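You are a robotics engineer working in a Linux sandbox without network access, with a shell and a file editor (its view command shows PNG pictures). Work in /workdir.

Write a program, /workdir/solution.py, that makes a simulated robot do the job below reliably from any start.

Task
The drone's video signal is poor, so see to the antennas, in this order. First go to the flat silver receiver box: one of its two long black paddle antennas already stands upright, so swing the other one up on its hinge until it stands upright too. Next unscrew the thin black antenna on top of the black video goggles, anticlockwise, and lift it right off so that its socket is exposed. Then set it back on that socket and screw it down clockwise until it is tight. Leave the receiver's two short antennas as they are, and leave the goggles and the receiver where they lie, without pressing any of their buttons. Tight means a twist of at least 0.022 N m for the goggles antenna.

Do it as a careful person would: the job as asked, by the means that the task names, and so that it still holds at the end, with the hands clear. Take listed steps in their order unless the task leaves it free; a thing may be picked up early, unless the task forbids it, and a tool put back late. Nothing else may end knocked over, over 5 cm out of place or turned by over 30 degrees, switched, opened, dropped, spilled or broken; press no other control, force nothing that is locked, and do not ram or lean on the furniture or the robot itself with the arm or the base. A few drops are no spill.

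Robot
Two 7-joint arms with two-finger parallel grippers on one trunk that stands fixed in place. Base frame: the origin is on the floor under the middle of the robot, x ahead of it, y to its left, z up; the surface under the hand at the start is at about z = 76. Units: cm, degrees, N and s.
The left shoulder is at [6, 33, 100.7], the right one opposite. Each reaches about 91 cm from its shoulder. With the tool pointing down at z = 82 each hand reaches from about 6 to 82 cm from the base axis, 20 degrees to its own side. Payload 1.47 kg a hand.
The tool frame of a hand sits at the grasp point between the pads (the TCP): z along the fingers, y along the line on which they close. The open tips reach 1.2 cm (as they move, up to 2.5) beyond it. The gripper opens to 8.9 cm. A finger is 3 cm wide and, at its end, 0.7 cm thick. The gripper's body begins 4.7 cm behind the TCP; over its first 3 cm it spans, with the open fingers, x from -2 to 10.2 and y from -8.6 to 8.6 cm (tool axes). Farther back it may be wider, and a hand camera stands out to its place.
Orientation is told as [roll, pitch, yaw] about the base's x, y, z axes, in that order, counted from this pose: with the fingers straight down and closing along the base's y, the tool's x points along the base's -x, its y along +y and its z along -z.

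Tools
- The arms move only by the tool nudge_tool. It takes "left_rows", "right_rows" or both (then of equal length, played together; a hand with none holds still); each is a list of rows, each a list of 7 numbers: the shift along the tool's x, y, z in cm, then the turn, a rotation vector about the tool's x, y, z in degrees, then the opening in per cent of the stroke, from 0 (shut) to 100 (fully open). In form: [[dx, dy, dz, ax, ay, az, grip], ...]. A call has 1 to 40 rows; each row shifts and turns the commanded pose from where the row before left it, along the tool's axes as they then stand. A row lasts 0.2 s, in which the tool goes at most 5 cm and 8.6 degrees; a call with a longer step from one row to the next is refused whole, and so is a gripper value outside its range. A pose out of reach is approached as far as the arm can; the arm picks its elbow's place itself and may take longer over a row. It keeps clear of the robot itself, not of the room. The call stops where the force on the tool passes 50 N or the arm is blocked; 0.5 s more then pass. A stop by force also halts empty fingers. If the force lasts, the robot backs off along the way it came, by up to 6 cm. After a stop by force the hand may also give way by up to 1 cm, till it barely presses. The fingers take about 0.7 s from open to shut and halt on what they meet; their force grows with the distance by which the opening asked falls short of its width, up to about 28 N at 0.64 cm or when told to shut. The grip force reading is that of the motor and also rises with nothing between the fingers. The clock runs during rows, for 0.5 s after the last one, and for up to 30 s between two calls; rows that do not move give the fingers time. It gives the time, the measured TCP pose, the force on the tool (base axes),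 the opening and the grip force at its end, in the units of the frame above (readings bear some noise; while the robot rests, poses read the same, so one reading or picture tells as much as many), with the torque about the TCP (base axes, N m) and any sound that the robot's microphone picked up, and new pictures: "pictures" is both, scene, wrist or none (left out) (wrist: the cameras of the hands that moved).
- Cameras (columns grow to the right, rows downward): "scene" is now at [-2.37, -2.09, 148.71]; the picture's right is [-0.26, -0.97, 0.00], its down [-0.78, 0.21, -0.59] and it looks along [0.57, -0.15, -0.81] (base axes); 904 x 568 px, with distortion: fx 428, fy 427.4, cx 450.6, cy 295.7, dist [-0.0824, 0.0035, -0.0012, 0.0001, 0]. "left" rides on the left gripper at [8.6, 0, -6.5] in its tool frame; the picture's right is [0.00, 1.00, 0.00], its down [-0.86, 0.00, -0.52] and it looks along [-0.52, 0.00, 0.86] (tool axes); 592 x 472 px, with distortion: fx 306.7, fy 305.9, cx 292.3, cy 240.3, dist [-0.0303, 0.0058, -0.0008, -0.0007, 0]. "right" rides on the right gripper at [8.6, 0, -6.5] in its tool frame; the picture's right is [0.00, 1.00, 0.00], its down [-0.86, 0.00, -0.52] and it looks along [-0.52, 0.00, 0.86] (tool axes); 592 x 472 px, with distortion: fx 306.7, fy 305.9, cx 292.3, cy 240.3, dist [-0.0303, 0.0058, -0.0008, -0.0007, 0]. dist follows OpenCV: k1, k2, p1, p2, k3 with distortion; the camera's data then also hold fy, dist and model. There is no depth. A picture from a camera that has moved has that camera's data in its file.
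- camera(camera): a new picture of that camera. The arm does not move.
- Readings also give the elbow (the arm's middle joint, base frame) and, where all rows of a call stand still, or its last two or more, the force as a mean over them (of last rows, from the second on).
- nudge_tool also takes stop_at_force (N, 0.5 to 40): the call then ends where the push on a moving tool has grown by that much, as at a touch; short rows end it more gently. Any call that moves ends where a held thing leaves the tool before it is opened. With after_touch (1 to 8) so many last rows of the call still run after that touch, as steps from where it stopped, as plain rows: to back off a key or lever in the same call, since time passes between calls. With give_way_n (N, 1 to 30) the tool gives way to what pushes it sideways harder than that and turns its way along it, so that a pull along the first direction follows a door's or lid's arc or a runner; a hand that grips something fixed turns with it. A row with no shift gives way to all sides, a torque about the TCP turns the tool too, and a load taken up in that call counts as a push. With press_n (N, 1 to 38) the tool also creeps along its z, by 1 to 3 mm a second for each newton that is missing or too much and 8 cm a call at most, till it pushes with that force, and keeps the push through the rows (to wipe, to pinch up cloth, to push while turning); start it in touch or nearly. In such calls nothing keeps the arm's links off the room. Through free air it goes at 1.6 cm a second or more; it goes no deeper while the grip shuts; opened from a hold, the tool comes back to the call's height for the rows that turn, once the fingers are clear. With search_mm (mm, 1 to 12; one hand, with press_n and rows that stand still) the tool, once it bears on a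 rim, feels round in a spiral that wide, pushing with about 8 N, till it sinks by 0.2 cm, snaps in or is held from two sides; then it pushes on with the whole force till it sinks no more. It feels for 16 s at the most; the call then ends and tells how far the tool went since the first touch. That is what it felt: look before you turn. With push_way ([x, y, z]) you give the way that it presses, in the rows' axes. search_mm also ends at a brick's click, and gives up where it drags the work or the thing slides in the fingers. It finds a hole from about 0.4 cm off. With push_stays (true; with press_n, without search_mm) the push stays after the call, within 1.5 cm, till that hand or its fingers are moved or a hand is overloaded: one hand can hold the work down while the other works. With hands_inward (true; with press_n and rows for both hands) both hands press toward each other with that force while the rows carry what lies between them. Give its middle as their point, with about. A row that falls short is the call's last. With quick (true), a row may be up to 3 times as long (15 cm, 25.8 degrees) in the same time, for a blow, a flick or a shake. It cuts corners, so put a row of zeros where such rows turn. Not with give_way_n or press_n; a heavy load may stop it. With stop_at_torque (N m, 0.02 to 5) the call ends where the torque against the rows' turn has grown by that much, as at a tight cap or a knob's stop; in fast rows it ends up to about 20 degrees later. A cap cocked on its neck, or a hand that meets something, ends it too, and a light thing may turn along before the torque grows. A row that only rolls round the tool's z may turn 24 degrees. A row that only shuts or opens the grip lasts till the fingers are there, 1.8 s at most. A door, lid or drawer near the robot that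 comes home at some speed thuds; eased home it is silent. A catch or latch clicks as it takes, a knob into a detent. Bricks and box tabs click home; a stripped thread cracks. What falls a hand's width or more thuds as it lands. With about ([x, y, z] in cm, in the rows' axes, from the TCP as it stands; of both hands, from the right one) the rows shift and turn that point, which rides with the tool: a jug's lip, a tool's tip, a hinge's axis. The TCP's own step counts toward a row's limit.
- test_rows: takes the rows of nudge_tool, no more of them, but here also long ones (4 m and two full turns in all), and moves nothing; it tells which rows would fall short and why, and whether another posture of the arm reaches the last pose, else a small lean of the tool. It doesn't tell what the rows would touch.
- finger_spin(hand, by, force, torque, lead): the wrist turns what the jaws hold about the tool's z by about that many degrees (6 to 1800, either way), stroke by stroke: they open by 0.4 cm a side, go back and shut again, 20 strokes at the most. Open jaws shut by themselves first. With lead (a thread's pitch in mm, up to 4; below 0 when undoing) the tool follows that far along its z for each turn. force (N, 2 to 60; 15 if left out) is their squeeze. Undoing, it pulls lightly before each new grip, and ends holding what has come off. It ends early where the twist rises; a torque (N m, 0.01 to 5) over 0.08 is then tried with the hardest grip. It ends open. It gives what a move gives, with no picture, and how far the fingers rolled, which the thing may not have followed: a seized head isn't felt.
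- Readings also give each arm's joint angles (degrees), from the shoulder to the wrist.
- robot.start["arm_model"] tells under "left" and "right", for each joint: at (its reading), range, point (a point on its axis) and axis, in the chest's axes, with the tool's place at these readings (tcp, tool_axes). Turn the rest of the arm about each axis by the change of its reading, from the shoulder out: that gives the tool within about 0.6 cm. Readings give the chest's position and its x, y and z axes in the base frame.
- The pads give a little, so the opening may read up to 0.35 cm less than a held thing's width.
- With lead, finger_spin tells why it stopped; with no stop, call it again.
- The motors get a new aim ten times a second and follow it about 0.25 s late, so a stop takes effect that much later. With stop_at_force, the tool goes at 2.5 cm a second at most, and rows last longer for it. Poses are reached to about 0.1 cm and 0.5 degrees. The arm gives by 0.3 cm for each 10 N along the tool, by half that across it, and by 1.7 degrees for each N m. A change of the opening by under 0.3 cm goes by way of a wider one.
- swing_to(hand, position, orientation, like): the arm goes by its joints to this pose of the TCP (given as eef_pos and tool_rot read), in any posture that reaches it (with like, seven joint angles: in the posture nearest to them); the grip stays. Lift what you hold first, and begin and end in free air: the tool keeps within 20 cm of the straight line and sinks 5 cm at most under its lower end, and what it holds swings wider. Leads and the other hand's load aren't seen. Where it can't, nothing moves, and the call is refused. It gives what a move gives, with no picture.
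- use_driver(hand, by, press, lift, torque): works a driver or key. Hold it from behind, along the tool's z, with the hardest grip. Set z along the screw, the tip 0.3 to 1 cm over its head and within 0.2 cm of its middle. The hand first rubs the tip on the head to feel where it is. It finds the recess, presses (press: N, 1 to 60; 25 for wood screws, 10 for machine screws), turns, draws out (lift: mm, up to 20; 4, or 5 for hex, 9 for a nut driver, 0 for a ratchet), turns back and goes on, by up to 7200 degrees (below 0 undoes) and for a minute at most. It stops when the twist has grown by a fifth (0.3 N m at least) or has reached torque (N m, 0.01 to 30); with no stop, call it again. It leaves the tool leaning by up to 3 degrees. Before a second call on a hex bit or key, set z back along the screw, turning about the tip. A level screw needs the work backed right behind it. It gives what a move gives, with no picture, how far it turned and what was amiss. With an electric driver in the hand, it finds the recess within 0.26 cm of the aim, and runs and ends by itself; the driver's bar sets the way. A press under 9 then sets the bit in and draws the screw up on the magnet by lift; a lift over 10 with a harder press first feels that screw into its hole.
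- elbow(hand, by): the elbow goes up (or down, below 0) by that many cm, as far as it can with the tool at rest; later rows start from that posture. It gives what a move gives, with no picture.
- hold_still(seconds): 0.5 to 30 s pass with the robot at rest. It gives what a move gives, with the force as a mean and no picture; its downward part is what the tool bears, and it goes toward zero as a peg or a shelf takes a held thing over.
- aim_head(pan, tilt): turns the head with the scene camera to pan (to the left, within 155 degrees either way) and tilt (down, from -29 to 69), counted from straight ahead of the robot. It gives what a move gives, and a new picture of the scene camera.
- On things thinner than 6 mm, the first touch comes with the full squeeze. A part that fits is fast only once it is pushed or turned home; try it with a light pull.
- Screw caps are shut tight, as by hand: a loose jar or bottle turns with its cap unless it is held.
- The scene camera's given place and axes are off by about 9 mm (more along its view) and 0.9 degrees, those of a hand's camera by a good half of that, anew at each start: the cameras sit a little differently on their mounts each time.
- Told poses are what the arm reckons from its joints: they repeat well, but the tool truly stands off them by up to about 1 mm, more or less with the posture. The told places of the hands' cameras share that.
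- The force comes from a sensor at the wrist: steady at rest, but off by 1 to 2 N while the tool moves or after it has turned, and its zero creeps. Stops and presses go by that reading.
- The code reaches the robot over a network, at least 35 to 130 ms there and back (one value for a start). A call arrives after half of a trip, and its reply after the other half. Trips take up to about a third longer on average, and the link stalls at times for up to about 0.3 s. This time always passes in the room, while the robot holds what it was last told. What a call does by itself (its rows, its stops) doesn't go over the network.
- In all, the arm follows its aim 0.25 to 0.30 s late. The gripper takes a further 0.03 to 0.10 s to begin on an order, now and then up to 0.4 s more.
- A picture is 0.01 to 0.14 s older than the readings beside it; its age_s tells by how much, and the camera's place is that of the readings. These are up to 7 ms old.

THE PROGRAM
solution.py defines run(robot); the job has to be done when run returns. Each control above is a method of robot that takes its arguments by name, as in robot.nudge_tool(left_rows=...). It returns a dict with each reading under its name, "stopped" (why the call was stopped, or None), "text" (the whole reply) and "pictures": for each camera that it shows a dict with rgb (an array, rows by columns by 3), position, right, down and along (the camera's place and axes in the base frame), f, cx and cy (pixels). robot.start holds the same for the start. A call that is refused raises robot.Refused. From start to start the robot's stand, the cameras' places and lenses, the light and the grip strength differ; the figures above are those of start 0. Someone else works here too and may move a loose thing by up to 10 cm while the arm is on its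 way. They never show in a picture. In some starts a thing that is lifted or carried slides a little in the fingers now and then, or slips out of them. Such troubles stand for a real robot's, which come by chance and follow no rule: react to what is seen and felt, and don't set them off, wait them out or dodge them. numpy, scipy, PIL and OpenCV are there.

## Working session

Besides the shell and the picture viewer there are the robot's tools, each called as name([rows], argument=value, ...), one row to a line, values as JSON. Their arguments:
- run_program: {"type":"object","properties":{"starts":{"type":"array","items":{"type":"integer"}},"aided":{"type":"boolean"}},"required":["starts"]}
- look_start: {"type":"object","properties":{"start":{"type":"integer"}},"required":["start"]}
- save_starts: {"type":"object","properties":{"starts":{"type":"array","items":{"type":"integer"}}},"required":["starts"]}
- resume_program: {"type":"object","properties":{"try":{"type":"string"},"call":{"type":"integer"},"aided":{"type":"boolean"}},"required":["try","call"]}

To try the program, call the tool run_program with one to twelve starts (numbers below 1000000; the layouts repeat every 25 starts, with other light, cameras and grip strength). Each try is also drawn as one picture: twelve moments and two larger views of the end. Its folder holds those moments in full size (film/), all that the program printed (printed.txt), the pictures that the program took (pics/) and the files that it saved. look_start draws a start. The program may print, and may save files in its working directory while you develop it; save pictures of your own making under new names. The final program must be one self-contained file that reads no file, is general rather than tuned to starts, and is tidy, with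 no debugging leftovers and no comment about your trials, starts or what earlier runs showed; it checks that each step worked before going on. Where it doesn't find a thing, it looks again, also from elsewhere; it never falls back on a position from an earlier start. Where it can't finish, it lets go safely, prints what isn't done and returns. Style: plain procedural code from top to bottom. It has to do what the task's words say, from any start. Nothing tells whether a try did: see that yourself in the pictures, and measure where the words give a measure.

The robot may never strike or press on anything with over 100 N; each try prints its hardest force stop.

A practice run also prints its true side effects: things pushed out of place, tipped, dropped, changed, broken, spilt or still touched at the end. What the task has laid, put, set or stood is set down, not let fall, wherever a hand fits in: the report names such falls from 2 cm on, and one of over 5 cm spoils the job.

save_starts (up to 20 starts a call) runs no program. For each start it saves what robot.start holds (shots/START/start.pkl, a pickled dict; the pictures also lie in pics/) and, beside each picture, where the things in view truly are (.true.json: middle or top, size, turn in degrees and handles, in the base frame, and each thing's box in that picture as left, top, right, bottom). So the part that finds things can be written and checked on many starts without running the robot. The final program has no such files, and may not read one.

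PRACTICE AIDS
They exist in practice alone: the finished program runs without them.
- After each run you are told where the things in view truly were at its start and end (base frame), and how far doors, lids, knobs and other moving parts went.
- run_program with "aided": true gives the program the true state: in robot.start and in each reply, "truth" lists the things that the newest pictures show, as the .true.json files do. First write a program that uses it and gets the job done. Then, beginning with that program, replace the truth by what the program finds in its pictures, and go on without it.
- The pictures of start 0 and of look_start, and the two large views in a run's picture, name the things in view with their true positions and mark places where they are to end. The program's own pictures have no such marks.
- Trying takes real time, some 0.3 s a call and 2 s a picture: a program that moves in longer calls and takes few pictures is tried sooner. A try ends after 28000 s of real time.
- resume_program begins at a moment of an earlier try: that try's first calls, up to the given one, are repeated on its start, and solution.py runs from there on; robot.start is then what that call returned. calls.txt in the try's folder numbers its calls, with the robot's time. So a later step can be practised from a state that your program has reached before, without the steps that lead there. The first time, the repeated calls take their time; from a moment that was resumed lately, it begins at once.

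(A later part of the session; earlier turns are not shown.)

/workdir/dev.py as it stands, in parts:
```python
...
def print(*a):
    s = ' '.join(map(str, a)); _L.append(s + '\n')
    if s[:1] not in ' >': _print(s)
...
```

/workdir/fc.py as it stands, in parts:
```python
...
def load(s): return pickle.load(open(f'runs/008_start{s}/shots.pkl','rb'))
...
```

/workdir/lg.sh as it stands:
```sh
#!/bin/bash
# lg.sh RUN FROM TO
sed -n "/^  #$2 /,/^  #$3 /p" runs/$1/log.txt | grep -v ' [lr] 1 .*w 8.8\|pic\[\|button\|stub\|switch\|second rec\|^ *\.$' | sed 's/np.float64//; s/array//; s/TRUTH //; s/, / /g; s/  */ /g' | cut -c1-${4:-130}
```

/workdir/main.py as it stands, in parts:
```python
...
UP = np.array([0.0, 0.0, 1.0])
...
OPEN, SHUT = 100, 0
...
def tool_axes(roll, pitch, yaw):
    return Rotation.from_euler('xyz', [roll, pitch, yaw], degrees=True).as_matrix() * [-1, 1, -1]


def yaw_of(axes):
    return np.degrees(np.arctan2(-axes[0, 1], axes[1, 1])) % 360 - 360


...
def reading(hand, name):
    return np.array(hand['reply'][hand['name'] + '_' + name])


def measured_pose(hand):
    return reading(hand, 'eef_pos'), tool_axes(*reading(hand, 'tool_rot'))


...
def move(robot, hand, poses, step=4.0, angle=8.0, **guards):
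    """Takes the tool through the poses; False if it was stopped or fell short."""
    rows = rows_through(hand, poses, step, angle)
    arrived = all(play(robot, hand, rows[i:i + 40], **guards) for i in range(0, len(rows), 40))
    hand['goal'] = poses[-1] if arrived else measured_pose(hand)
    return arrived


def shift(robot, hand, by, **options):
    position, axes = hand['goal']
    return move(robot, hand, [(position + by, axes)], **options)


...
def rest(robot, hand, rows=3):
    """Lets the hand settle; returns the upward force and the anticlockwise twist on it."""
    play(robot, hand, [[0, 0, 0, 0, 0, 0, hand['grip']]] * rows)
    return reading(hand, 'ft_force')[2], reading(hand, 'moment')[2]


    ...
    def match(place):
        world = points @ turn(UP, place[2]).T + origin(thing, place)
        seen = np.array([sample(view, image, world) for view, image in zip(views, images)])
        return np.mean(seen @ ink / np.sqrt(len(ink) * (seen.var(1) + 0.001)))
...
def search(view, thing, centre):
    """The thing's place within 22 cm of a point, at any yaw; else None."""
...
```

```bash
cd /workdir && for s in 3 7 8 9 10 11 12; do echo "== $s"; n=$(grep -n 'torque grew' runs/012_start$s/log.txt | head -1 | cut -d: -f1); sed -n "$((n-1)),\$p" runs/012_start$s/log.txt | grep -v 'pic\[\|button\|stub\|switch' | sed 's/, / /g; s/  */ /g' | cut -c1-110 | head -24| grep -v 'w 8.87' ; grep 'goggles antenna' runs/012_start$s/log.txt | head -1; grep 'video goggles' runs/012_start$s/log.txt | sed -n '1p;$p'; done; ls runs/012_start13; cat runs/012_start13/printed.txt
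```

```text
== 3
 #179 r 14 [57.96 -26.95 88.26] [0.0 0.2 170.0] [-0.1 0.3 0.0] 0.0 w 1.08 
 #180 r 14 [57.96 -26.96 88.26] [-0.1 0.1 151.7] [-0.2 -0.9 0.2] -0.05 w 1.08 stopped in row 14 (right hand): 
 #181 r 4 [57.95 -26.97 88.26] [-0.1 0.1 150.5] [0.0 0.4 0.2] 0.04 w 1.08 
 #182 r 3 [57.95 -26.97 88.26] [-0.1 0.1 150.5] [0.0 0.3 0.3] 0.03 w 1.08 
 #183 r 3 [57.96 -26.97 88.26] [-0.1 0.1 150.5] [0.3 0.5 0.2] 0.03 w 1.08 
 #184 r 3 [57.96 -26.96 88.26] [-0.1 0.1 150.5] [0.0 0.2 0.0] 0.02 w 1.08 
 #185 r 5 [57.95 -26.96 88.25] [-0.1 0.1 150.5] [0.1 0.4 -0.1] 0.01 w 8.88 
 #186 r 3 [57.95 -26.96 88.25] [-0.1 0.1 150.5] [0.2 0.4 -0.2] 0.0 w 8.88 
 #187 r 3 [57.95 -26.96 88.25] [-0.1 0.1 150.5] [0.3 0.5 -0.3] 0.0 w 8.88 
 #188 r 3 [57.95 -26.96 88.25] [-0.1 0.1 150.5] [0.2 0.6 -0.3] 0.0 w 8.88 
 #189 r 1 [57.95 -26.96 88.25] [-0.1 0.1 150.5] [0.1 0.6 -0.4] 0.01 w 8.88 
 TRUTH video goggles [52.7 -32.7 80.3] -76.0 0 [75.8 84.8]
 TRUTH goggles antenna [57.4 -26.6 88.5] 45.0 0 [84.5 92.4]
 #191 r 5 [57.95 -26.96 88.25] [-0.1 0.1 150.5] [0.2 0.5 -0.2] 0.0 w 1.08 
 #192 r 1 [57.95 -26.96 88.25] [-0.1 0.1 150.5] [-0.1 0.0 0.1] 0.0 w 1.08 
 #193 r 5 [57.95 -26.96 88.25] [-0.1 0.1 150.1] [0.1 0.1 0.0] 0.0 w 8.88 
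 #194 r 12 [57.93 -26.98 88.25] [0.2 0.0 -29.6] [1.0 -0.2 -0.3] -0.02 w 8.88 
 #195 r 1 [57.94 -26.98 88.27] [0.2 -0.1 -29.9] [1.4 -0.1 -0.5] -0.02 w 8.88 
> climb (array([ 57.92 -27. 13.21]) np.float64(0.8773434245906515))
 #197 r 1 [57.94 -26.98 88.27] [0.2 0.0 -29.9] [1.3 0.0 -0.4] -0.01 w 8.88 
 #198 r 5 [57.94 -26.97 88.27] [0.2 -0.1 -29.9] [1.5 0.4 -0.2] -0.02 w 1.08 
 #199 r 14 [57.92 -27.04 88.27] [0.1 -0.1 -31.3] [-0.3 -0.1 -0.4] -0.02 w 1.08 stopped in row 3 (right hand): 
 #200 r 4 [57.93 -27.05 88.27] [0.1 -0.1 -32.7] [0.2 -0.2 0.4] 0.06 w 1.08 
 #201 r 3 [57.93 -27.05 88.27] [0.1 -0.1 -32.7] [0.5 -0.2 0.3] 0.05 w 1.08 
      TRUTH goggles antenna [59.1, -26.6, 88.5] -79.0 0 [84.5, 92.4]
      TRUTH video goggles [53.1, -32.2, 80.3] -78.0 0 [75.8, 84.8]
      TRUTH video goggles [52.5, -32.6, 80.3] -78.0 0 [75.8, 84.8]
== 7
 #167 r 14 [53.45 -21.8 88.22] [0.1 0.2 170.0] [-0.2 0.2 0.3] 0.01 w 1.09 
 #168 r 14 [53.45 -21.8 88.21] [0.1 0.2 151.0] [0.1 0.1 -0.1] -0.03 w 1.09 stopped in row 14 (right hand): the
 #169 r 4 [53.45 -21.8 88.21] [0.1 0.2 150.1] [0.1 0.1 0.0] 0.03 w 1.09 
 #170 r 3 [53.45 -21.8 88.21] [0.1 0.2 150.1] [-0.1 0.1 -0.2] 0.01 w 1.09 
 #171 r 3 [53.45 -21.8 88.21] [0.1 0.2 150.0] [-0.3 -0.3 -0.1] 0.01 w 1.09 
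 #172 r 3 [53.45 -21.8 88.21] [0.1 0.2 150.0] [0.1 0.1 -0.1] 0.0 w 1.09 
 #173 r 5 [53.46 -21.8 88.21] [0.1 0.2 149.7] [0.1 0.0 0.1] 0.0 w 8.9 
 #174 r 3 [53.46 -21.8 88.21] [0.1 0.2 149.6] [-0.1 0.1 0.0] 0.0 w 8.9 
 #175 r 3 [53.46 -21.8 88.21] [0.1 0.2 149.6] [0.1 0.2 0.1] 0.0 w 8.9 
 #176 r 3 [53.46 -21.8 88.21] [0.1 0.2 149.6] [0.1 0.1 0.1] 0.01 w 8.9 
 #177 r 1 [53.46 -21.8 88.21] [0.1 0.2 149.6] [0.0 0.0 -0.1] 0.02 w 8.9 
 TRUTH video goggles [48.0 -27.3 80.3] -79.0 0 [75.8 84.8]
 TRUTH goggles antenna [53.0 -21.4 88.5] 44.0 0 [84.5 92.4]
 #179 r 5 [53.46 -21.8 88.21] [0.0 0.2 149.7] [0.1 0.1 0.0] 0.04 w 1.09 
 #180 r 5 [53.46 -21.8 88.21] [0.0 0.2 149.7] [0.0 0.1 0.1] 0.0 w 8.83 
 #181 r 12 [53.44 -21.79 88.2] [0.2 0.0 -30.3] [-0.1 0.4 -0.2] 0.01 w 8.83 
 #182 r 1 [53.42 -21.79 88.22] [0.2 -0.1 -30.5] [0.2 0.0 -0.1] 0.01 w 8.83 
> climb (array([ 53.44 -21.81 10.25]) np.float64(0.859849477988405))
 #184 r 1 [53.42 -21.81 88.35] [0.2 -0.1 -30.5] [0.1 0.0 0.0] 0.01 w 8.83 
 #185 r 5 [53.44 -21.8 88.36] [0.2 -0.1 -30.4] [0.9 0.7 0.0] 0.03 w 1.09 
 #186 r 14 [53.44 -21.81 88.36] [0.2 -0.1 -31.6] [0.3 0.3 -0.2] -0.04 w 1.09 stopped in row 3 (right hand): th
 #187 r 4 [53.44 -21.81 88.36] [0.2 -0.1 -32.9] [-0.2 -0.2 0.0] 0.07 w 1.09 
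 #188 r 3 [53.44 -21.81 88.36] [0.2 -0.1 -32.9] [-0.1 0.0 0.0] 0.05 w 1.09 
 #189 r 3 [53.44 -21.81 88.36] [0.2 -0.1 -32.9] [-0.1 -0.2 0.3] 0.05 w 1.09 
      TRUTH goggles antenna [54.1, -21.6, 88.5] -79.0 0 [84.5, 92.4]
      TRUTH video goggles [48.1, -27.2, 80.3] -78.0 0 [75.8, 84.8]
      TRUTH video goggles [48.0, -27.3, 80.3] -79.0 0 [75.8, 84.8]
== 8
 #176 r 5 [58.49 -21.58 88.25] [-0.2 -0.1 -30.1] [-3.0 4.2 0.5] -0.02 w 1.08 
 #177 r 14 [58.52 -21.61 88.25] [-0.2 -0.1 -31.4] [0.8 -0.5 0.0] -0.03 w 1.08 stopped in row 3 (right hand): t
 #178 r 4 [58.51 -21.6 88.25] [-0.2 -0.1 -32.6] [-0.3 -0.3 0.3] 0.12 w 1.08 
 #179 r 3 [58.51 -21.6 88.25] [-0.3 -0.1 -32.6] [-0.4 -0.2 0.4] 0.11 w 1.08 
 #180 r 3 [58.51 -21.61 88.25] [-0.2 -0.1 -32.6] [-0.3 -0.4 0.0] 0.09 w 1.08 
 #181 r 3 [58.51 -21.61 88.25] [-0.3 -0.2 -32.6] [-0.5 -0.4 0.1] 0.09 w 1.08 
 #182 r 5 [58.52 -21.53 88.24] [0.0 0.0 -32.9] [-0.2 -0.2 -0.2] -0.01 w 8.88 
 #183 r 3 [58.52 -21.53 88.24] [0.0 0.0 -32.9] [-0.2 -0.2 0.2] -0.01 w 8.88 
 #184 r 3 [58.52 -21.53 88.24] [0.0 0.0 -32.9] [0.2 -0.2 -0.2] -0.01 w 8.88 
 #185 r 3 [58.52 -21.53 88.24] [0.0 0.0 -32.9] [-0.3 0.2 0.0] -0.01 w 8.88 
 #186 r 1 [58.52 -21.53 88.24] [0.0 0.0 -32.9] [-0.3 0.1 0.1] -0.01 w 8.88 
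 TRUTH video goggles [53.1 -27.1 80.3] -79.0 0 [75.8 84.8]
 TRUTH goggles antenna [58.1 -21.2 88.5] 45.0 0 [84.5 92.4]
The antenna is tight at 0.107 N m. 542.9003490670909
 #188 r 3 [58.49 -21.57 98.26] [0.1 -0.1 -33.0] [0.2 0.3 -0.5] -0.01 w 8.88 
 #189 r 8 [38.01 -29.99 107.96] [0.1 -0.1 -33.0] [0.3 0.0 -0.2] -0.01 w 8.88 
 #190 r 0 [38.01 -30.04 107.96] [0.0 0.0 -40.2] [0.3 -0.2 -0.3] -0.01 w 8.88 
      TRUTH goggles antenna [59.1, -21.6, 88.5] -79.0 0 [84.5, 92.4]
      TRUTH video goggles [53.2, -27.2, 80.3] -79.0 0 [75.8, 84.8]
      TRUTH video goggles [53.1, -27.1, 80.3] -79.0 0 [75.8, 84.8]
== 9
 #186 r 5 [58.45 -26.07 88.22] [0.1 -0.2 -30.2] [0.6 0.8 0.2] 0.0 w 1.08 
 #187 r 14 [58.46 -26.08 88.22] [0.1 0.1 -31.6] [-0.6 -0.1 -0.3] -0.04 w 1.08 stopped in row 3 (right hand): t
 #188 r 4 [58.46 -26.08 88.22] [0.1 0.1 -32.8] [0.2 -0.3 0.4] 0.07 w 1.08 
 #189 r 3 [58.47 -26.08 88.22] [0.1 0.1 -32.8] [0.2 -0.3 0.6] 0.05 w 1.08 
 #190 r 3 [58.47 -26.08 88.22] [0.1 0.1 -32.8] [0.4 -0.4 0.6] 0.06 w 1.08 
 #191 r 3 [58.47 -26.09 88.22] [0.1 0.1 -32.8] [0.3 -0.4 0.5] 0.07 w 1.08 
 #192 r 5 [58.45 -26.07 88.2] [0.1 0.1 -33.1] [0.3 0.0 0.4] 0.0 w 8.89 
 #193 r 3 [58.45 -26.07 88.2] [0.1 0.1 -33.1] [0.3 0.2 0.3] 0.0 w 8.89 
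 #194 r 3 [58.45 -26.07 88.2] [0.1 0.1 -33.1] [0.1 0.2 0.3] 0.0 w 8.89 
 #195 r 3 [58.45 -26.07 88.2] [0.1 0.1 -33.1] [0.3 0.1 0.3] 0.0 w 8.89 
 #196 r 1 [58.45 -26.07 88.21] [0.1 0.1 -33.1] [0.2 0.0 0.3] 0.0 w 8.89 
 TRUTH video goggles [53.2 -31.7 80.3] -78.0 0 [75.8 84.8]
 TRUTH goggles antenna [58.1 -25.8 88.5] 44.0 0 [84.5 92.4]
The antenna is tight at 0.060 N m. 543.1001745330138
 #198 r 3 [58.45 -26.13 98.12] [0.1 0.1 -33.1] [0.3 -0.2 -0.4] 0.0 w 8.89 
 #199 r 8 [37.99 -29.96 107.99] [0.1 0.0 -33.1] [0.0 -0.3 0.6] -0.01 w 8.89 
 #200 r 0 [37.95 -30.03 107.97] [0.0 0.1 -40.1] [0.4 -0.1 0.3] 0.01 w 8.89 
      TRUTH goggles antenna [59.1, -26.6, 88.5] -79.0 0 [84.5, 92.4]
      TRUTH video goggles [53.2, -32.2, 80.3] -78.0 0 [75.8, 84.8]
      TRUTH video goggles [53.2, -31.7, 80.3] -78.0 0 [75.8, 84.8]
== 10
 #167 r 14 [53.8 -21.73 88.18] [0.1 0.0 170.2] [0.0 -0.1 -0.1] 0.01 w 1.09 
 #168 r 14 [53.79 -21.75 88.17] [0.1 0.0 150.0] [-0.3 0.0 0.7] 0.04 w 1.09 stopped in row 14 (right hand): the
 #169 r 4 [53.82 -21.81 88.19] [0.1 0.1 148.7] [0.6 -0.6 -0.4] 0.11 w 1.09 
 #170 r 3 [53.81 -21.81 88.19] [0.1 0.1 148.7] [0.7 -1.2 0.0] 0.1 w 1.09 
 #171 r 3 [53.81 -21.81 88.19] [0.1 0.1 148.7] [0.5 -1.4 0.0] 0.09 w 1.09 
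 #172 r 3 [53.81 -21.81 88.19] [0.1 0.1 148.7] [0.8 -1.3 -0.2] 0.08 w 1.09 
 #173 r 5 [53.8 -21.74 88.18] [0.1 0.1 148.3] [-0.1 0.1 0.0] 0.0 w 8.88 
 #174 r 3 [53.79 -21.74 88.17] [0.1 0.1 148.3] [0.1 0.0 0.0] 0.0 w 8.88 
 #175 r 3 [53.79 -21.74 88.17] [0.1 0.1 148.3] [0.1 0.0 0.1] -0.01 w 8.88 
 #176 r 3 [53.79 -21.74 88.17] [0.1 0.1 148.3] [-0.1 0.1 0.1] -0.01 w 8.88 
 #177 r 1 [53.8 -21.74 88.17] [0.1 0.1 148.3] [0.1 0.1 -0.1] 0.0 w 8.88 
 TRUTH video goggles [48.2 -27.1 80.3] -80.0 0 [75.8 84.8]
 TRUTH goggles antenna [53.3 -21.4 88.5] 46.0 0 [84.5 92.4]
The antenna is tight at 0.097 N m. 541.5
 #179 r 3 [53.75 -21.75 98.16] [0.1 0.1 148.3] [0.1 -0.1 -0.6] -0.01 w 8.88 
 #180 r 7 [37.97 -29.99 108.04] [0.0 0.2 148.3] [-0.2 0.2 0.1] 0.0 w 8.88 
 #181 r 0 [38.0 -29.99 108.03] [0.0 -0.1 -40.2] [-0.1 -0.1 -0.4] 0.0 w 8.88 
      TRUTH goggles antenna [54.1, -21.6, 88.5] -79.0 0 [84.5, 92.4]
      TRUTH video goggles [48.2, -27.2, 80.3] -79.0 0 [75.8, 84.8]
      TRUTH video goggles [48.2, -27.1, 80.3] -80.0 0 [75.8, 84.8]
== 11
 #167 r 14 [53.05 -26.12 88.26] [0.3 0.1 170.1] [-1.1 -1.8 0.6] 0.01 w 1.07 
 #168 r 14 [53.01 -26.07 88.24] [0.0 0.2 150.3] [0.2 0.0 0.0] 0.06 w 1.07 stopped in row 14 (right hand): the 
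 #169 r 4 [53.01 -26.07 88.24] [0.0 0.2 149.1] [0.3 0.2 -0.1] 0.07 w 1.07 
 #170 r 3 [53.01 -26.07 88.24] [0.0 0.2 149.0] [-0.2 -0.1 0.2] 0.05 w 1.07 
 #171 r 3 [53.01 -26.07 88.24] [0.0 0.2 149.0] [-0.1 -0.2 0.2] 0.04 w 1.07 
 #172 r 3 [53.01 -26.07 88.24] [0.0 0.2 149.1] [0.2 -0.1 0.0] 0.04 w 1.07 
 #173 r 5 [53.0 -26.07 88.24] [0.0 0.2 148.6] [0.0 0.0 -0.2] -0.01 w 8.88 
 #174 r 3 [53.0 -26.07 88.24] [0.0 0.2 148.6] [-0.1 -0.1 -0.1] 0.0 w 8.88 
 #175 r 3 [53.0 -26.07 88.24] [0.0 0.2 148.6] [-0.1 0.0 -0.1] -0.01 w 8.88 
 #176 r 3 [53.0 -26.07 88.24] [0.0 0.2 148.6] [0.1 0.0 -0.2] 0.0 w 8.88 
 #177 r 1 [53.0 -26.07 88.24] [0.0 0.2 148.6] [0.0 0.0 -0.3] 0.0 w 8.88 
 TRUTH video goggles [48.0 -32.0 80.3] -73.0 0 [75.8 84.8]
 TRUTH goggles antenna [52.4 -25.6 88.5] 46.0 0 [84.5 92.4]
The antenna is tight at 0.047 N m. 541.2
 #179 r 3 [52.97 -26.11 98.18] [-0.1 -0.1 149.1] [-0.2 0.2 -0.4] 0.0 w 8.88 
 #180 r 7 [37.96 -30.03 108.01] [-0.1 -0.1 148.9] [0.3 0.1 -0.1] 0.0 w 8.88 
 #181 r 0 [37.99 -30.01 108.0] [-0.1 0.0 -40.1] [-0.9 1.3 -0.6] 0.04 w 8.88 
      TRUTH goggles antenna [54.1, -26.6, 88.5] -79.0 0 [84.5, 92.4]
      TRUTH video goggles [48.2, -32.2, 80.3] -79.0 0 [75.8, 84.8]
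      TRUTH video goggles [48.0, -32.0, 80.3] -73.0 0 [75.8, 84.8]
== 12
 #176 r 14 [58.18 -26.59 88.22] [0.1 0.1 170.1] [-0.1 -0.3 0.2] 0.02 w 1.09 
 #177 r 14 [58.19 -26.59 88.22] [0.0 0.1 150.4] [0.1 -0.3 0.0] 0.05 w 1.09 stopped in row 14 (right hand): the
 #178 r 4 [58.22 -26.65 88.22] [0.1 0.1 149.3] [0.5 -1.0 0.0] 0.13 w 1.09 
 #179 r 3 [58.22 -26.65 88.22] [0.1 0.2 149.3] [0.6 -1.4 0.1] 0.1 w 1.09 
 #180 r 3 [58.22 -26.65 88.22] [0.1 0.2 149.3] [0.5 -1.5 0.2] 0.1 w 1.09 
 #181 r 3 [58.22 -26.64 88.22] [0.1 0.2 149.2] [0.5 -1.4 0.2] 0.09 w 1.09 
 #182 r 5 [58.18 -26.6 88.22] [0.1 0.1 149.1] [0.0 0.0 -0.1] 0.0 w 8.84 
 #183 r 3 [58.17 -26.6 88.22] [0.1 0.1 149.1] [0.1 0.0 0.0] 0.0 w 8.84 
 #184 r 3 [58.17 -26.6 88.22] [0.1 0.1 149.1] [0.0 0.0 0.0] 0.0 w 8.84 
 #185 r 3 [58.18 -26.6 88.22] [0.1 0.1 149.1] [0.0 0.0 -0.1] 0.0 w 8.84 
 #186 r 1 [58.17 -26.6 88.22] [0.1 0.1 149.1] [0.0 0.1 -0.1] 0.0 w 8.84 
 TRUTH video goggles [52.9 -32.3 80.3] -77.0 0 [75.8 84.8]
 TRUTH goggles antenna [57.7 -26.3 88.5] 45.0 0 [84.5 92.4]
The antenna is tight at 0.097 N m. 541.1
 #188 r 3 [58.13 -26.62 98.25] [0.1 0.2 149.0] [0.1 0.1 0.0] -0.01 w 8.84 
 #189 r 8 [37.92 -30.01 107.98] [0.0 0.2 149.0] [-0.1 -0.2 0.0] -0.01 w 8.84 
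 #190 r 0 [38.03 -30.04 108.02] [0.1 0.2 -40.0] [-3.0 0.4 0.2] -0.01 w 8.84 
      TRUTH goggles antenna [59.1, -26.6, 88.5] -79.0 0 [84.5, 92.4]
      TRUTH video goggles [53.2, -32.2, 80.3] -79.0 0 [75.8, 84.8]
      TRUTH video goggles [52.9, -32.3, 80.3] -77.0 0 [75.8, 84.8]
calls.txt
film
film.png
log.txt
pics
printed.txt
shots.pkl
solution.py
The antenna is tight at 0.030 N m. 535.3998254669862
```

```bash
cd /workdir && for s in 3 7 8 9 10 11 12 13; do echo "== $s"; python3 - <<EOF
import re
L=open('runs/012_start$s/log.txt').read().split('\n')
last=None;out=[]
for l in L:
    m=re.match(r'\s+#(\d+) r \d+ \[(.*?)\] \[(.*?)\] \[(.*?)\] (\S+) w (\S+)',l)
    if m: last=m
    m2=re.search(r'TRUTH goggles antenna \[(.*?)\] (\S+) (\S+) \[(.*?)\]',l)
    if m2 and last and float(last[6])<2:
        z=float(last[2].split(',')[2]); f=float(m2[4].split(',')[0])
        out.append(f'#{last[1]} z{z} d{z-f:.2f} yaw{m2[2]} t{m2[3]}')
    if 'socket_shows' in l: out.append(l.split()[-1])
print(' | '.join(out))
EOF
done; ./lg.sh 012_start9 88 135 110
```

```text
== 3
#127 z89.48 d3.68 yaw-136.0 t0 | True | #130 z93.18 d3.68 yaw-136.0 t0 | True | #135 z89.23 d3.63 yaw-136.0 t0 | #140 z88.3 d3.70 yaw-136.0 t0
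== 7
#115 z89.43 d3.63 yaw-136.0 t1 | True | #118 z93.18 d3.68 yaw-136.0 t1 | True | #118 z93.18 d3.68 yaw-136.0 t1 | #123 z89.22 d3.62 yaw-136.0 t1 | #128 z88.27 d3.67 yaw-136.0 t0
== 8
#117 z89.42 d3.62 yaw-134.0 t0 | True | #120 z93.18 d3.58 yaw-134.0 t0 | True | #125 z89.21 d3.61 yaw-134.0 t0 | #125 z89.21 d3.61 yaw-134.0 t0 | #130 z88.25 d3.65 yaw-134.0 t0
== 9
#127 z89.47 d3.67 yaw-132.0 t0 | True | #130 z93.23 d3.73 yaw-132.0 t0 | True | #135 z89.25 d3.65 yaw-133.0 t0 | #140 z88.33 d3.73 yaw-133.0 t0
== 10
#115 z89.46 d3.66 yaw-132.0 t0 | True | #118 z93.2 d3.60 yaw-132.0 t0 | True | #118 z93.2 d3.60 yaw-132.0 t0 | #123 z89.2 d3.60 yaw-132.0 t0 | #128 z88.25 d3.65 yaw-133.0 t0
== 11
#115 z89.44 d3.64 yaw-134.0 t0 | True | #118 z93.23 d3.73 yaw-134.0 t3 | True | #123 z89.26 d3.76 yaw-134.0 t3 | #128 z88.28 d3.68 yaw-134.0 t0
== 12
#124 z89.49 d3.69 yaw-134.0 t0 | True | #127 z93.21 d3.61 yaw-134.0 t0 | True | #132 z89.23 d3.63 yaw-134.0 t0 | #137 z88.31 d3.71 yaw-134.0 t0
== 13
#115 z89.45 d3.65 yaw-132.0 t0 | True | #118 z93.2 d3.60 yaw-132.0 t0 | True | #123 z89.21 d3.61 yaw-132.0 t0 | #128 z88.39 d3.79 yaw-135.0 t0
 #88 r 1 [58.46 -26.73 88.41] [0.2 -0.1 -30.2] [-0.2 0.3 -2.2] 0.0 w 1.08 
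 #89 r 3 [58.51 -26.69 88.44] [0.3 -0.2 -30.2] [-0.4 0.2 -2.4] 0.0 w 1.08 
 #90 r 2 [58.53 -26.69 88.39] [0.2 -0.2 -30.2] [1.2 0.7 0.6] 0.0 w 1.08 
 #91 r 5 [58.43 -26.75 88.31] [0.2 0.0 -29.9] [-0.1 0.2 0.1] 0.01 w 8.89 
 #92 r 12 [58.51 -26.71 88.27] [-0.1 0.2 149.7] [-0.2 -0.6 -0.8] -0.02 w 8.89 
 video goggles [53.2 -32.2 80.3] -78.0 0 [75.8 84.8]
 goggles antenna [58.1 -26.3 88.5] 49.0 0 [84.6 92.4]
> climb (([ 58.52 -26.64 11.84]) (0.8898389428559201))
 #96 r 5 [58.51 -26.6 88.29] [-0.1 0.2 149.9] [-0.1 -0.6 -0.8] -0.02 w 1.08 
 #97 r 24 [58.56 -26.56 88.33] [0.0 0.2 -29.8] [-0.3 -0.1 3.3] 0.0 w 1.08 
 #98 r 3 [58.56 -26.56 88.33] [0.0 0.2 -29.8] [-0.7 -0.3 3.4] 0.0 w 1.08 
 #99 r 1 [58.39 -26.5 88.37] [0.0 0.2 -30.0] [0.4 0.4 -1.8] 0.02 w 1.08 
 #100 r 3 [58.5 -26.55 88.49] [0.1 0.1 -30.1] [-0.4 -0.1 -2.2] 0.0 w 1.08 
 #101 r 2 [58.62 -26.51 88.4] [0.0 0.1 -30.1] [1.8 0.2 0.9] 0.01 w 1.08 
 #102 r 5 [58.49 -26.55 88.23] [0.1 0.1 -30.1] [0.3 0.1 0.0] 0.0 w 8.86 
 #103 r 12 [58.51 -26.6 88.27] [-0.3 0.1 150.0] [0.3 -0.8 -0.4] 0.0 w 8.86 
 video goggles [53.3 -32.1 80.3] -78.0 0 [75.8 84.8]
 goggles antenna [59.1 -26.8 88.5] -132.0 0 [84.6 92.5]
> climb (([ 58.55 -26.49 12.21]) (0.884384664527815))
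 #107 r 5 [58.53 -26.41 88.23] [-0.1 0.1 150.1] [0.0 -2.2 -0.5] 0.01 w 1.08 
 #108 r 24 [58.55 -26.41 88.28] [0.1 0.1 -29.7] [1.2 2.1 0.7] 0.0 w 1.08 
 #109 r 3 [58.54 -26.42 88.29] [0.1 0.0 -29.9] [1.0 2.4 0.8] 0.0 w 1.08 
 #110 r 1 [58.47 -26.52 88.42] [0.1 0.1 -29.9] [-0.4 0.6 -2.7] -0.01 w 1.08 
 #111 r 3 [58.53 -26.43 88.48] [0.2 0.1 -29.9] [-0.3 0.7 -2.6] 0.0 w 1.08 
 #112 r 3 [58.57 -26.33 88.38] [0.1 0.0 -29.8] [1.4 1.1 1.4] 0.0 w 1.08 
 #113 r 5 [58.48 -26.4 88.29] [0.0 -0.1 -29.9] [-0.1 -0.4 0.1] 0.0 w 8.89 
 #114 r 12 [58.51 -26.45 88.3] [-0.2 0.0 149.7] [-0.1 -0.3 -0.2] 0.01 w 8.89 
 video goggles [53.4 -31.9 80.3] -77.0 0 [75.8 84.8]
 goggles antenna [58.2 -25.9 88.6] 47.0 0 [84.6 92.5]
> climb (([ 58.57 -26.26 13.16]) (0.8982508421131618))
 #118 r 5 [58.5 -26.16 88.31] [-0.3 0.1 150.0] [0.2 -0.3 -0.5] 0.0 w 1.08 
 #119 r 24 [58.55 -26.14 88.32] [0.0 0.0 -29.8] [1.0 2.0 1.1] 0.0 w 1.08 
 #120 r 3 [58.53 -26.19 88.32] [0.0 0.1 -29.9] [0.0 1.7 0.6] 0.01 w 1.08 
 #121 r 1 [58.52 -26.22 88.53] [0.0 0.0 -29.9] [-0.3 0.7 0.2] 0.0 w 1.08 
 #122 r 3 [58.51 -26.21 88.53] [-0.1 0.0 -29.9] [-0.3 0.9 0.3] 0.01 w 1.08 
 #123 r 1 [58.51 -26.19 88.87] [0.0 0.0 -29.9] [-0.3 0.8 0.2] 0.0 w 1.08 
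 #124 r 3 [58.51 -26.19 88.86] [-0.1 0.0 -29.9] [-0.1 0.7 0.1] 0.0 w 1.08 
 #125 r 1 [58.48 -26.21 89.48] [-0.1 0.0 -29.9] [-0.2 0.8 0.0] 0.0 w 1.08 
 #126 r 3 [58.49 -26.21 89.47] [-0.1 0.0 -29.9] [-0.4 0.8 0.2] 0.0 w 1.08 
 #127 r 1 [58.49 -26.21 89.47] [-0.1 0.0 -29.9] [-0.3 0.7 0.1] 0.0 w 1.08 
 video goggles [53.3 -32.0 80.3] -76.0 0 [75.8 84.8]
 goggles antenna [58.8 -26.5 89.7] -132.0 0 [85.8 93.6]
> socket_shows True
 #129 r 8 [58.52 -26.17 93.26] [0.0 0.0 -29.9] [-0.3 0.9 0.3] 0.0 w 1.08 
 #130 r 1 [58.52 -26.17 93.23] [-0.1 0.0 -29.9] [-0.1 0.9 0.3] 0.0 w 1.08 
 goggles antenna [58.9 -26.4 93.5] -132.0 0 [89.5 97.4]
> socket_shows True
 #134 r 8 [58.53 -26.17 89.26] [-0.1 0.0 -29.9] [-0.1 0.7 0.3] 0.0 w 1.08 
 #135 r 1 [58.53 -26.17 89.25] [-0.1 0.0 -29.9] [0.0 0.8 0.3] 0.01 w 1.08 
```

```bash
cd /workdir && cat t4.py | head -40; cat > t9.py <<'EOF'
import pickle,sys,numpy as np,cv2
rows=[]
for s in sys.argv[1:]:
    S=pickle.load(open(f'runs/{s}/shots.pkl','rb'))
    L=[i for i,x in enumerate(S) if x['cam']=='left'][-2:]
    ims=[]
    for i in (L[0],L[1]):
        ims.append(cv2.resize(S[i]['pic']['rgb'][150:310,212:372],None,fx=2.4,fy=2.4,interpolation=cv2.INTER_CUBIC))
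    for i in (L[0]-1,L[1]-1):
        ims.append(cv2.resize(S[i]['pic']['rgb'][180:400,182:402],(384,384),interpolation=cv2.INTER_CUBIC))
    rows.append(np.hstack(ims))
cv2.imwrite('v/side.png',np.vstack(rows)[...,::-1])
EOF
python3 t9.py 012_start11 012_start9 012_start7
```

```text
import pickle,time,numpy as np,cv2
import main as M
np.set_printoptions(precision=2,suppress=True,linewidth=150)
def mkview(x,mount):
    v=dict(x['pic']);g=v['rgb'].mean(2).astype(np.float32);h=x['cam']
    v.update(grey=g,light=np.log(cv2.GaussianBlur(g,(0,0),.8)+10),pose=(np.array(x['r'][h+'_eef_pos']),M.tool_axes(*x['r'][h+'_tool_rot'])),mount=mount);return v
def tru(S,n): return [t for x in S for t in x['truth'] if t['name']==n][0]
if __name__=='__main__':
  c0=M.climb
  def cl(*a):
    o=c0(*a);print('   climb',o[0],round(o[1],2));return o
  M.climb=cl
  for s in (1,4,5):
    S=pickle.load(open(f'runs/008_start{s}/shots.pkl','rb'))
    for c,th in (('left',M.RECEIVER),('right',M.GOGGLES)):
        m={};W=[mkview(x,m) for x in S if x['cam']==c and x['tag']!='pre']
        m['rays']=M.fingertip_rays(W+[dict(grey=cv2.imread(f'runs/008_start{s}/pics/000_{c}.png').mean(2))]);M.set_mount(m,(0,0));print(s,c,m['eye'])
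        t=time.time();p=M.search(W[0],th,[58,22 if c=='left' else -22]);print(time.time()-t)
        p=M.reconcile(W[1:3] if c=='left' else W[5:],th,p)
        if c=='left':
            for sd in (1,-1): M.measure_paddle(W[1:4],M.origin(th,p)+sd*1.72*M.heading(p[2]+90))
```

View /workdir/v/side.png

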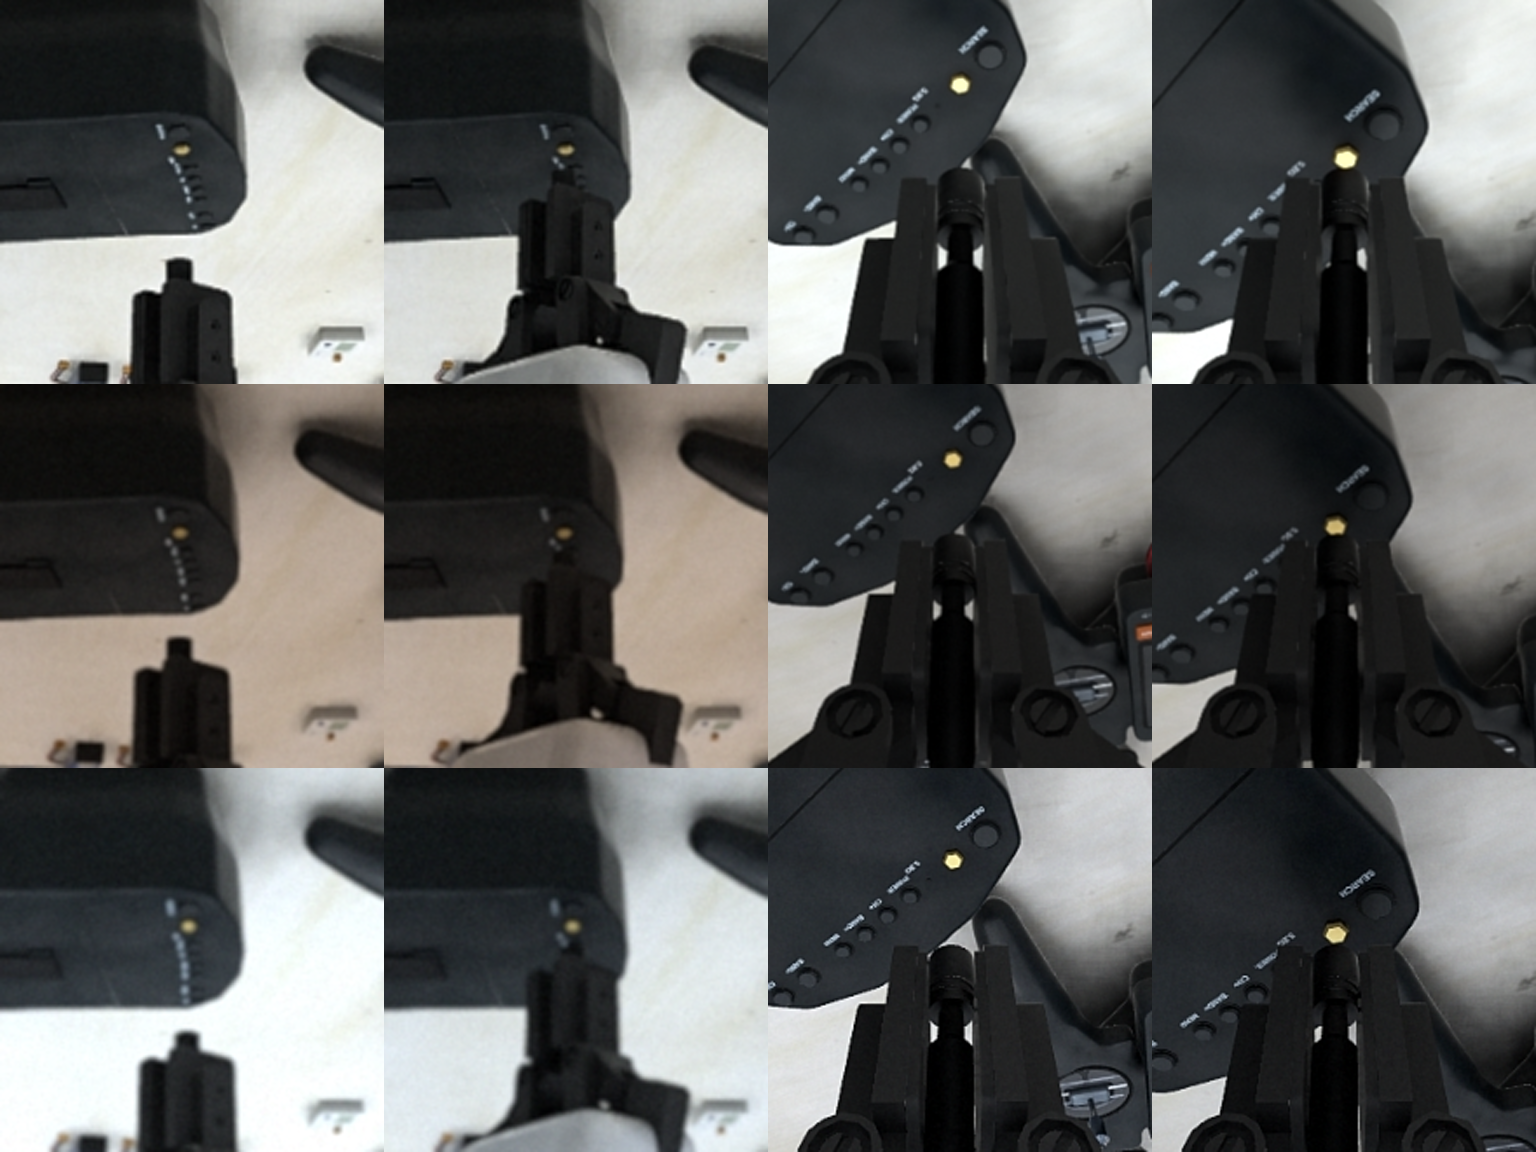

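```bash
cd /workdir && cp main.py main_v1.py && ./lg.sh 012_start10 100 130 120 | head -50; sed -n 116,121p runs/012_start10/calls.txt | cut -c1-150
```

```text
 #100 r 3 [53.75 -21.69 88.32] [0.2 -0.2 -30.1] [1.1 1.0 0.4] 0.01 w 1.09 
 #101 r 5 [53.67 -21.74 88.27] [0.1 -0.2 -30.1] [0.1 -0.1 0.0] 0.01 w 8.88 
 #102 r 12 [53.67 -21.76 88.25] [-0.1 -0.2 149.9] [0.0 1.0 0.7] -0.01 w 8.88 
 video goggles [48.4 -27.1 80.3] -79.0 0 [75.8 84.8]
 goggles antenna [53.3 -21.3 88.6] 48.0 0 [84.6 92.5]
> climb (([ 53.78 -21.65 10.83]) (0.8888052336587493))
 #106 r 5 [53.8 -21.67 88.28] [-0.1 -0.2 150.1] [1.1 2.0 0.6] -0.02 w 1.09 
 #107 r 24 [53.83 -21.72 88.28] [0.2 -0.1 -29.6] [0.0 -0.4 -0.8] 0.01 w 1.09 
 #108 r 3 [53.83 -21.72 88.28] [0.2 -0.1 -29.7] [0.1 -0.5 -0.7] 0.02 w 1.09 
 #109 r 1 [53.8 -21.71 88.51] [0.2 0.0 -29.8] [0.0 -0.5 -0.8] 0.02 w 1.09 
 #110 r 3 [53.82 -21.7 88.52] [0.2 -0.1 -29.8] [0.0 -0.7 -0.9] 0.02 w 1.09 
 #111 r 1 [53.81 -21.73 88.83] [0.2 -0.1 -29.8] [-0.3 -0.4 -0.2] 0.02 w 1.09 
 #112 r 3 [53.81 -21.73 88.84] [0.2 -0.1 -29.8] [-0.2 -0.6 -0.8] 0.01 w 1.09 
 #113 r 1 [53.78 -21.72 89.45] [0.2 -0.1 -29.8] [-0.4 -1.0 -1.0] 0.02 w 1.09 
 #114 r 3 [53.83 -21.71 89.46] [0.2 -0.1 -29.8] [-0.1 -0.4 -0.5] 0.01 w 1.09 
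 #115 r 1 [53.83 -21.71 89.46] [0.2 -0.1 -29.8] [-0.4 -0.3 -0.6] 0.01 w 1.09 
 goggles antenna [54.3 -22.0 89.7] -132.0 0 [85.8 93.7]
> socket_shows True
 #117 r 8 [53.76 -21.73 93.25] [0.2 -0.1 -29.8] [0.0 -0.5 -0.8] 0.02 w 1.09 
 #118 r 1 [53.75 -21.73 93.2] [0.2 -0.1 -29.8] [0.1 -0.4 -0.5] 0.02 w 1.09 
 goggles antenna [54.2 -22.0 93.5] -132.0 0 [89.6 97.4]
> socket_shows True
 goggles antenna [54.2 -22.0 93.5] -132.0 0 [89.6 97.5]
 #122 r 8 [53.79 -21.73 89.17] [0.2 -0.1 -29.7] [-0.1 -0.3 -0.2] 0.0 w 1.09 
 #123 r 1 [53.8 -21.72 89.2] [0.2 -0.1 -29.7] [-0.4 -0.3 -0.1] 0.01 w 1.09 
 goggles antenna [54.2 -22.0 89.5] -132.0 0 [85.6 93.4]
 #127 r 6 [53.82 -21.7 88.25] [0.1 -0.1 -29.7] [-0.1 -0.1 2.4] 0.0 w 1.09 
 #128 r 1 [53.82 -21.7 88.25] [0.2 -0.1 -29.7] [-0.4 -0.2 2.3] 0.0 w 1.09 
 video goggles [48.3 -27.1 80.3] -79.0 0 [75.8 84.8]
 goggles antenna [54.3 -22.0 88.6] -133.0 0 [84.6 92.5]
 #130 r 5 [53.82 -21.71 88.24] [0.1 -0.1 -49.8] [-0.7 -0.3 2.7] 0.01 w 1.09 
116 196.7 s camera
117 198.9 s nudge_tool
118 199.8 s nudge_tool
119 199.9 s camera
120 200.7 s nudge_tool
121 200.8 s camera
```

```bash
cd /workdir && cat > exp.py <<'EOF'


def run(robot):
    hand = dict(name='right', side=-1, reply=robot.start, grip=SHUT, mount={})
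    hand['goal'] = measured_pose(hand)
    def truth():
        T = {t['name']: t for t in robot.camera(camera='right')['truth']}
        a, g = T['goggles antenna'], T['video goggles']
        return f"ant {a['centre']} y{a['yaw']} t{a['tilt']} f{a['foot_top_z'][0]} gog {g['centre'][:2]} {g['yaw']}"
    nut = np.array([53.80, -21.70, 84.62])
    def pose(dx, tilt, yaw, rise):
        A = tool_axes(0, tilt, yaw)
        return nut + rise * UP + dx * tool_axes(0, 0, yaw)[:, 0] - 3.66 * A[:, 2], A
    for dx, tilt in CASES:
        move(robot, hand, [pose(dx, tilt, -30, 1.2)], step=1)
        f0, _ = rest(robot, hand)
        ok = move(robot, hand, [pose(dx, tilt, -30, -0.6)], step=0.1, stop_at_force=3)
        f1, m1 = rest(robot, hand)
        print('case', dx, tilt, 'arrived', ok, 'rise %.2f' % (reading(hand, 'eef_pos')[2] - pose(dx, tilt, -30, 0)[0][2]), 'F', reading(hand, 'ft_force'), truth())
        z = reading(hand, 'eef_pos')[2] - pose(dx, tilt, -30, 0)[0][2] - 0.05
        ok = move(robot, hand, [pose(dx, tilt, y, z) for y in range(-30, -130, -10)], angle=5, stop_at_torque=0.1)
        f2, m2 = rest(robot, hand)
        print('turned', ok, reading(hand, 'tool_rot'), reading(hand, 'ft_force'), m2, truth())
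        shift(robot, hand, 0.3 * UP)
        f3, _ = rest(robot, hand)
        print('pull %.1f' % (f3 - f0))
        shift(robot, hand, -0.3 * UP)
        y0 = yaw_of(hand['goal'][1])
        move(robot, hand, [pose(dx, tilt, y, z + 0.05) for y in np.linspace(y0, 10, 14)])
        move(robot, hand, [pose(dx, tilt, 10, z + 0.3)])
        print('pull after undoing %.1f' % (rest(robot, hand)[0] - f0))
        move(robot, hand, [pose(0, 0, 10, 1.2), pose(0, 0, -30, 1.2)], step=0.3)
        print('up', truth())
EOF
(cat main.py; echo "CASES=[(0.25,0),(0.45,0),(0.7,0)]"; cat exp.py) > solution.py
```

```text
(no output)
```

resume_program(try="runs/012_start10", call=118, aided=true)

```text
start 10: the program ran to its end; ended at 283 s after 48 calls; force stops 0; side effects: goggles antenna is still touched; picture: runs/013_start10/film.png
truly, at the start (base frame, cm): first receiver paddle antenna middle [63.6, 31.1, 78.7], turned to 13.7 degrees (shut 14.0, open 90.0); video goggles middle [48.1, -27.3, 80.3], turned -79.0 degrees; goggles antenna middle [54.1, -21.6, 88.5], turned -79.0 degrees; front left motor middle [68.7, 23.7, 97.0], turned to -0.0 degrees (shut 0.0, open 360.0); second receiver paddle antenna middle [62.7, 22.0, 83.9], turned to 90.0 degrees (shut 13.0, open 90.0); goggles search button middle [53.4, -20.5, 84.3], slid to -0.0 (shut 0.0, open 0.1); first receiver stub antenna middle [56.7, 26.8, 77.2], turned to -0.0 degrees (shut 0.0, open 90.0); video receiver middle [56.0, 20.6, 77.0], turned -66.0 degrees; goggles channel up button middle [54.4, -25.0, 84.2], slid to -0.0 (shut 0.0, open 0.1); goggles menu button middle [54.9, -27.2, 84.2], slid to -0.0 (shut 0.0, open 0.1); front right motor middle [68.7, -22.3, 97.0],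 turned to -0.0 degrees (shut 0.0, open 360.0); goggles band down button middle [55.3, -29.2, 84.2], slid to -0.0 (shut 0.0, open 0.1); second receiver stub antenna middle [61.2, 17.1, 77.2], turned to -0.0 degrees (shut 0.0, open 90.0); goggles channel down button middle [55.6, -30.7, 84.2], slid to -0.0 (shut 0.0, open 0.1); goggles top strap middle [37.6, -29.0, 80.2], its own corners [[39.8, -29.6, 84.3], [39.7, -27.2, 84.3], [34.7, -28.6, 76.3], [35.2, -30.9, 76.3]], 61% lying open; first goggles side strap middle [34.6, -21.2, 77.7], its own corners [[40.1, -20.1, 79.5], [38.8, -20.2, 81.6], [30.7, -26.9, 76.3], [33.1, -26.9, 76.3]], 59% lying open
truly, at the end (base frame, cm): first receiver paddle antenna middle [61.4, 24.8, 83.7], turned to 89.3 degrees (shut 14.0, open 90.0); video goggles middle [48.0, -27.2, 80.3], turned -78.0 degrees; goggles antenna middle [54.2, -22.0, 89.8], turned -133.0 degrees; goggles search button middle [53.1, -20.3, 84.3], slid to -0.0 (shut 0.0, open 0.1); goggles power button middle [53.9, -23.7, 84.2], slid to -0.0 (shut 0.0, open 0.1); goggles channel up button middle [54.2, -24.8, 84.2], slid to -0.0 (shut 0.0, open 0.1); goggles band up button middle [54.5, -25.9, 84.2], slid to -0.0 (shut 0.0, open 0.1); goggles menu button middle [54.7, -27.1, 84.2], slid to -0.0 (shut 0.0, open 0.1); goggles band down button middle [55.2, -29.0, 84.2], slid to -0.0 (shut 0.0, open 0.1); goggles channel down button middle [55.5, -30.5, 84.2], slid to -0.0 (shut 0.0, open 0.1); front right motor middle [68.7, -22.3, 97.0], turned to -0.0 degrees (shut 0.0, open 360.0); transmitter power button middle [68.2, -18.3, 81.7], slid to -0.0 (shut 0.0, open 0.1); transmitter bind button middle [68.6, -17.0, 81.7], slid to -0.0 (shut 0.0, open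 0.1); transmitter beeper button middle [69.0, -15.7, 81.7], slid to -0.0 (shut 0.0, open 0.1); transmitter calibrate button middle [69.4, -14.3, 81.7], slid to -0.0 (shut 0.0, open 0.1); camera record button middle [65.9, 2.7, 90.6], slid to -0.0 (shut 0.0, open 0.1)
truly, parts that move: first receiver paddle antenna turns from 14 (shut) to 90 (open) degrees: 13.7 at the start, 13.7 to 89.3 on the way, 89.3 at the end; front left motor turns from 0 (shut) to 360 (open) degrees: -0 at the start, -0 to -0 on the way, -0 at the end; second receiver paddle antenna turns from 13 (shut) to 90 (open) degrees: 90 at the start, 90 to 90 on the way, 90 at the end; goggles search button slides from 0 (shut) to 1 (open) mm: -0 at the start, -0 to -0 on the way, -0 at the end; first receiver stub antenna turns from 0 (shut) to 90 (open) degrees: -0 at the start, -0 to -0 on the way, -0 at the end; goggles channel up button slides from 0 (shut) to 1 (open) mm: -0 at the start, -0 to -0 on the way, -0 at the end; goggles menu button slides from 0 (shut) to 1 (open) mm: -0 at the start, -0 to -0 on the way, -0 at the end; front right motor turns from 0 (shut) to 360 (open) degrees: -0 at the start, -0 to -0 on the way, -0 at the end
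case 0.25 0 arrived False rise -0.02 F [ 0.1  0.3 -0.2] ant [54.1, -21.9, 88.6] y-133.0 t0 f84.6 gog [48.3, -27.1] -78.0
turned True [-2.000e-01 -1.000e-01 -1.197e+02] [-0.1  0.5  0.3] -0.01 ant [53.4, -21.9, 88.6] y137.0 t0 f84.6 gog [48.3, -26.9] -79.0
pull -1.7
pull after undoing 0.9
up ant [54.1, -22.1, 89.8] y-133.0 t0 f85.9 gog [48.0, -27.2] -78.0
case 0.45 0 arrived False rise -0.01 F [-0.2  0.1  0.1] ant [53.7, -21.8, 88.6] y-133.0 t0 f84.6 gog [48.0, -27.2] -78.0
turned True [-1.000e-01 -2.000e-01 -1.203e+02] [ 0.   0.2 -0.2] -0.01 ant [53.7, -21.7, 88.6] y137.0 t0 f84.6 gog [48.6, -26.7] -79.0
pull -2.0
pull after undoing -0.1
up ant [54.2, -21.9, 89.7] y-133.0 t0 f85.8 gog [48.0, -27.3] -78.0
case 0.7 0 arrived False rise -0.15 F [-0.3  0.1  0.4] ant [53.6, -21.6, 88.4] y-133.0 t0 f84.5 gog [48.0, -27.3] -78.0
turned True [-1.000e-01 -3.000e-01 -1.199e+02] [0.1 0.8 0. ] -0.01 ant [53.8, -21.4, 88.4] y137.0 t0 f84.4 gog [48.0, -27.2] -78.0
pull 0.2
pull after undoing -0.4
up ant [54.2, -22.0, 89.7] y-133.0 t0 f85.8 gog [48.0, -27.2] -78.0
```

```bash
cd /workdir && (cat main.py; echo "np.set_printoptions(suppress=True);CASES=[(0,5),(0,-9),(0,13),(0,-20)]"; cat exp.py) > solution.py
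```

```text
(no output)
```

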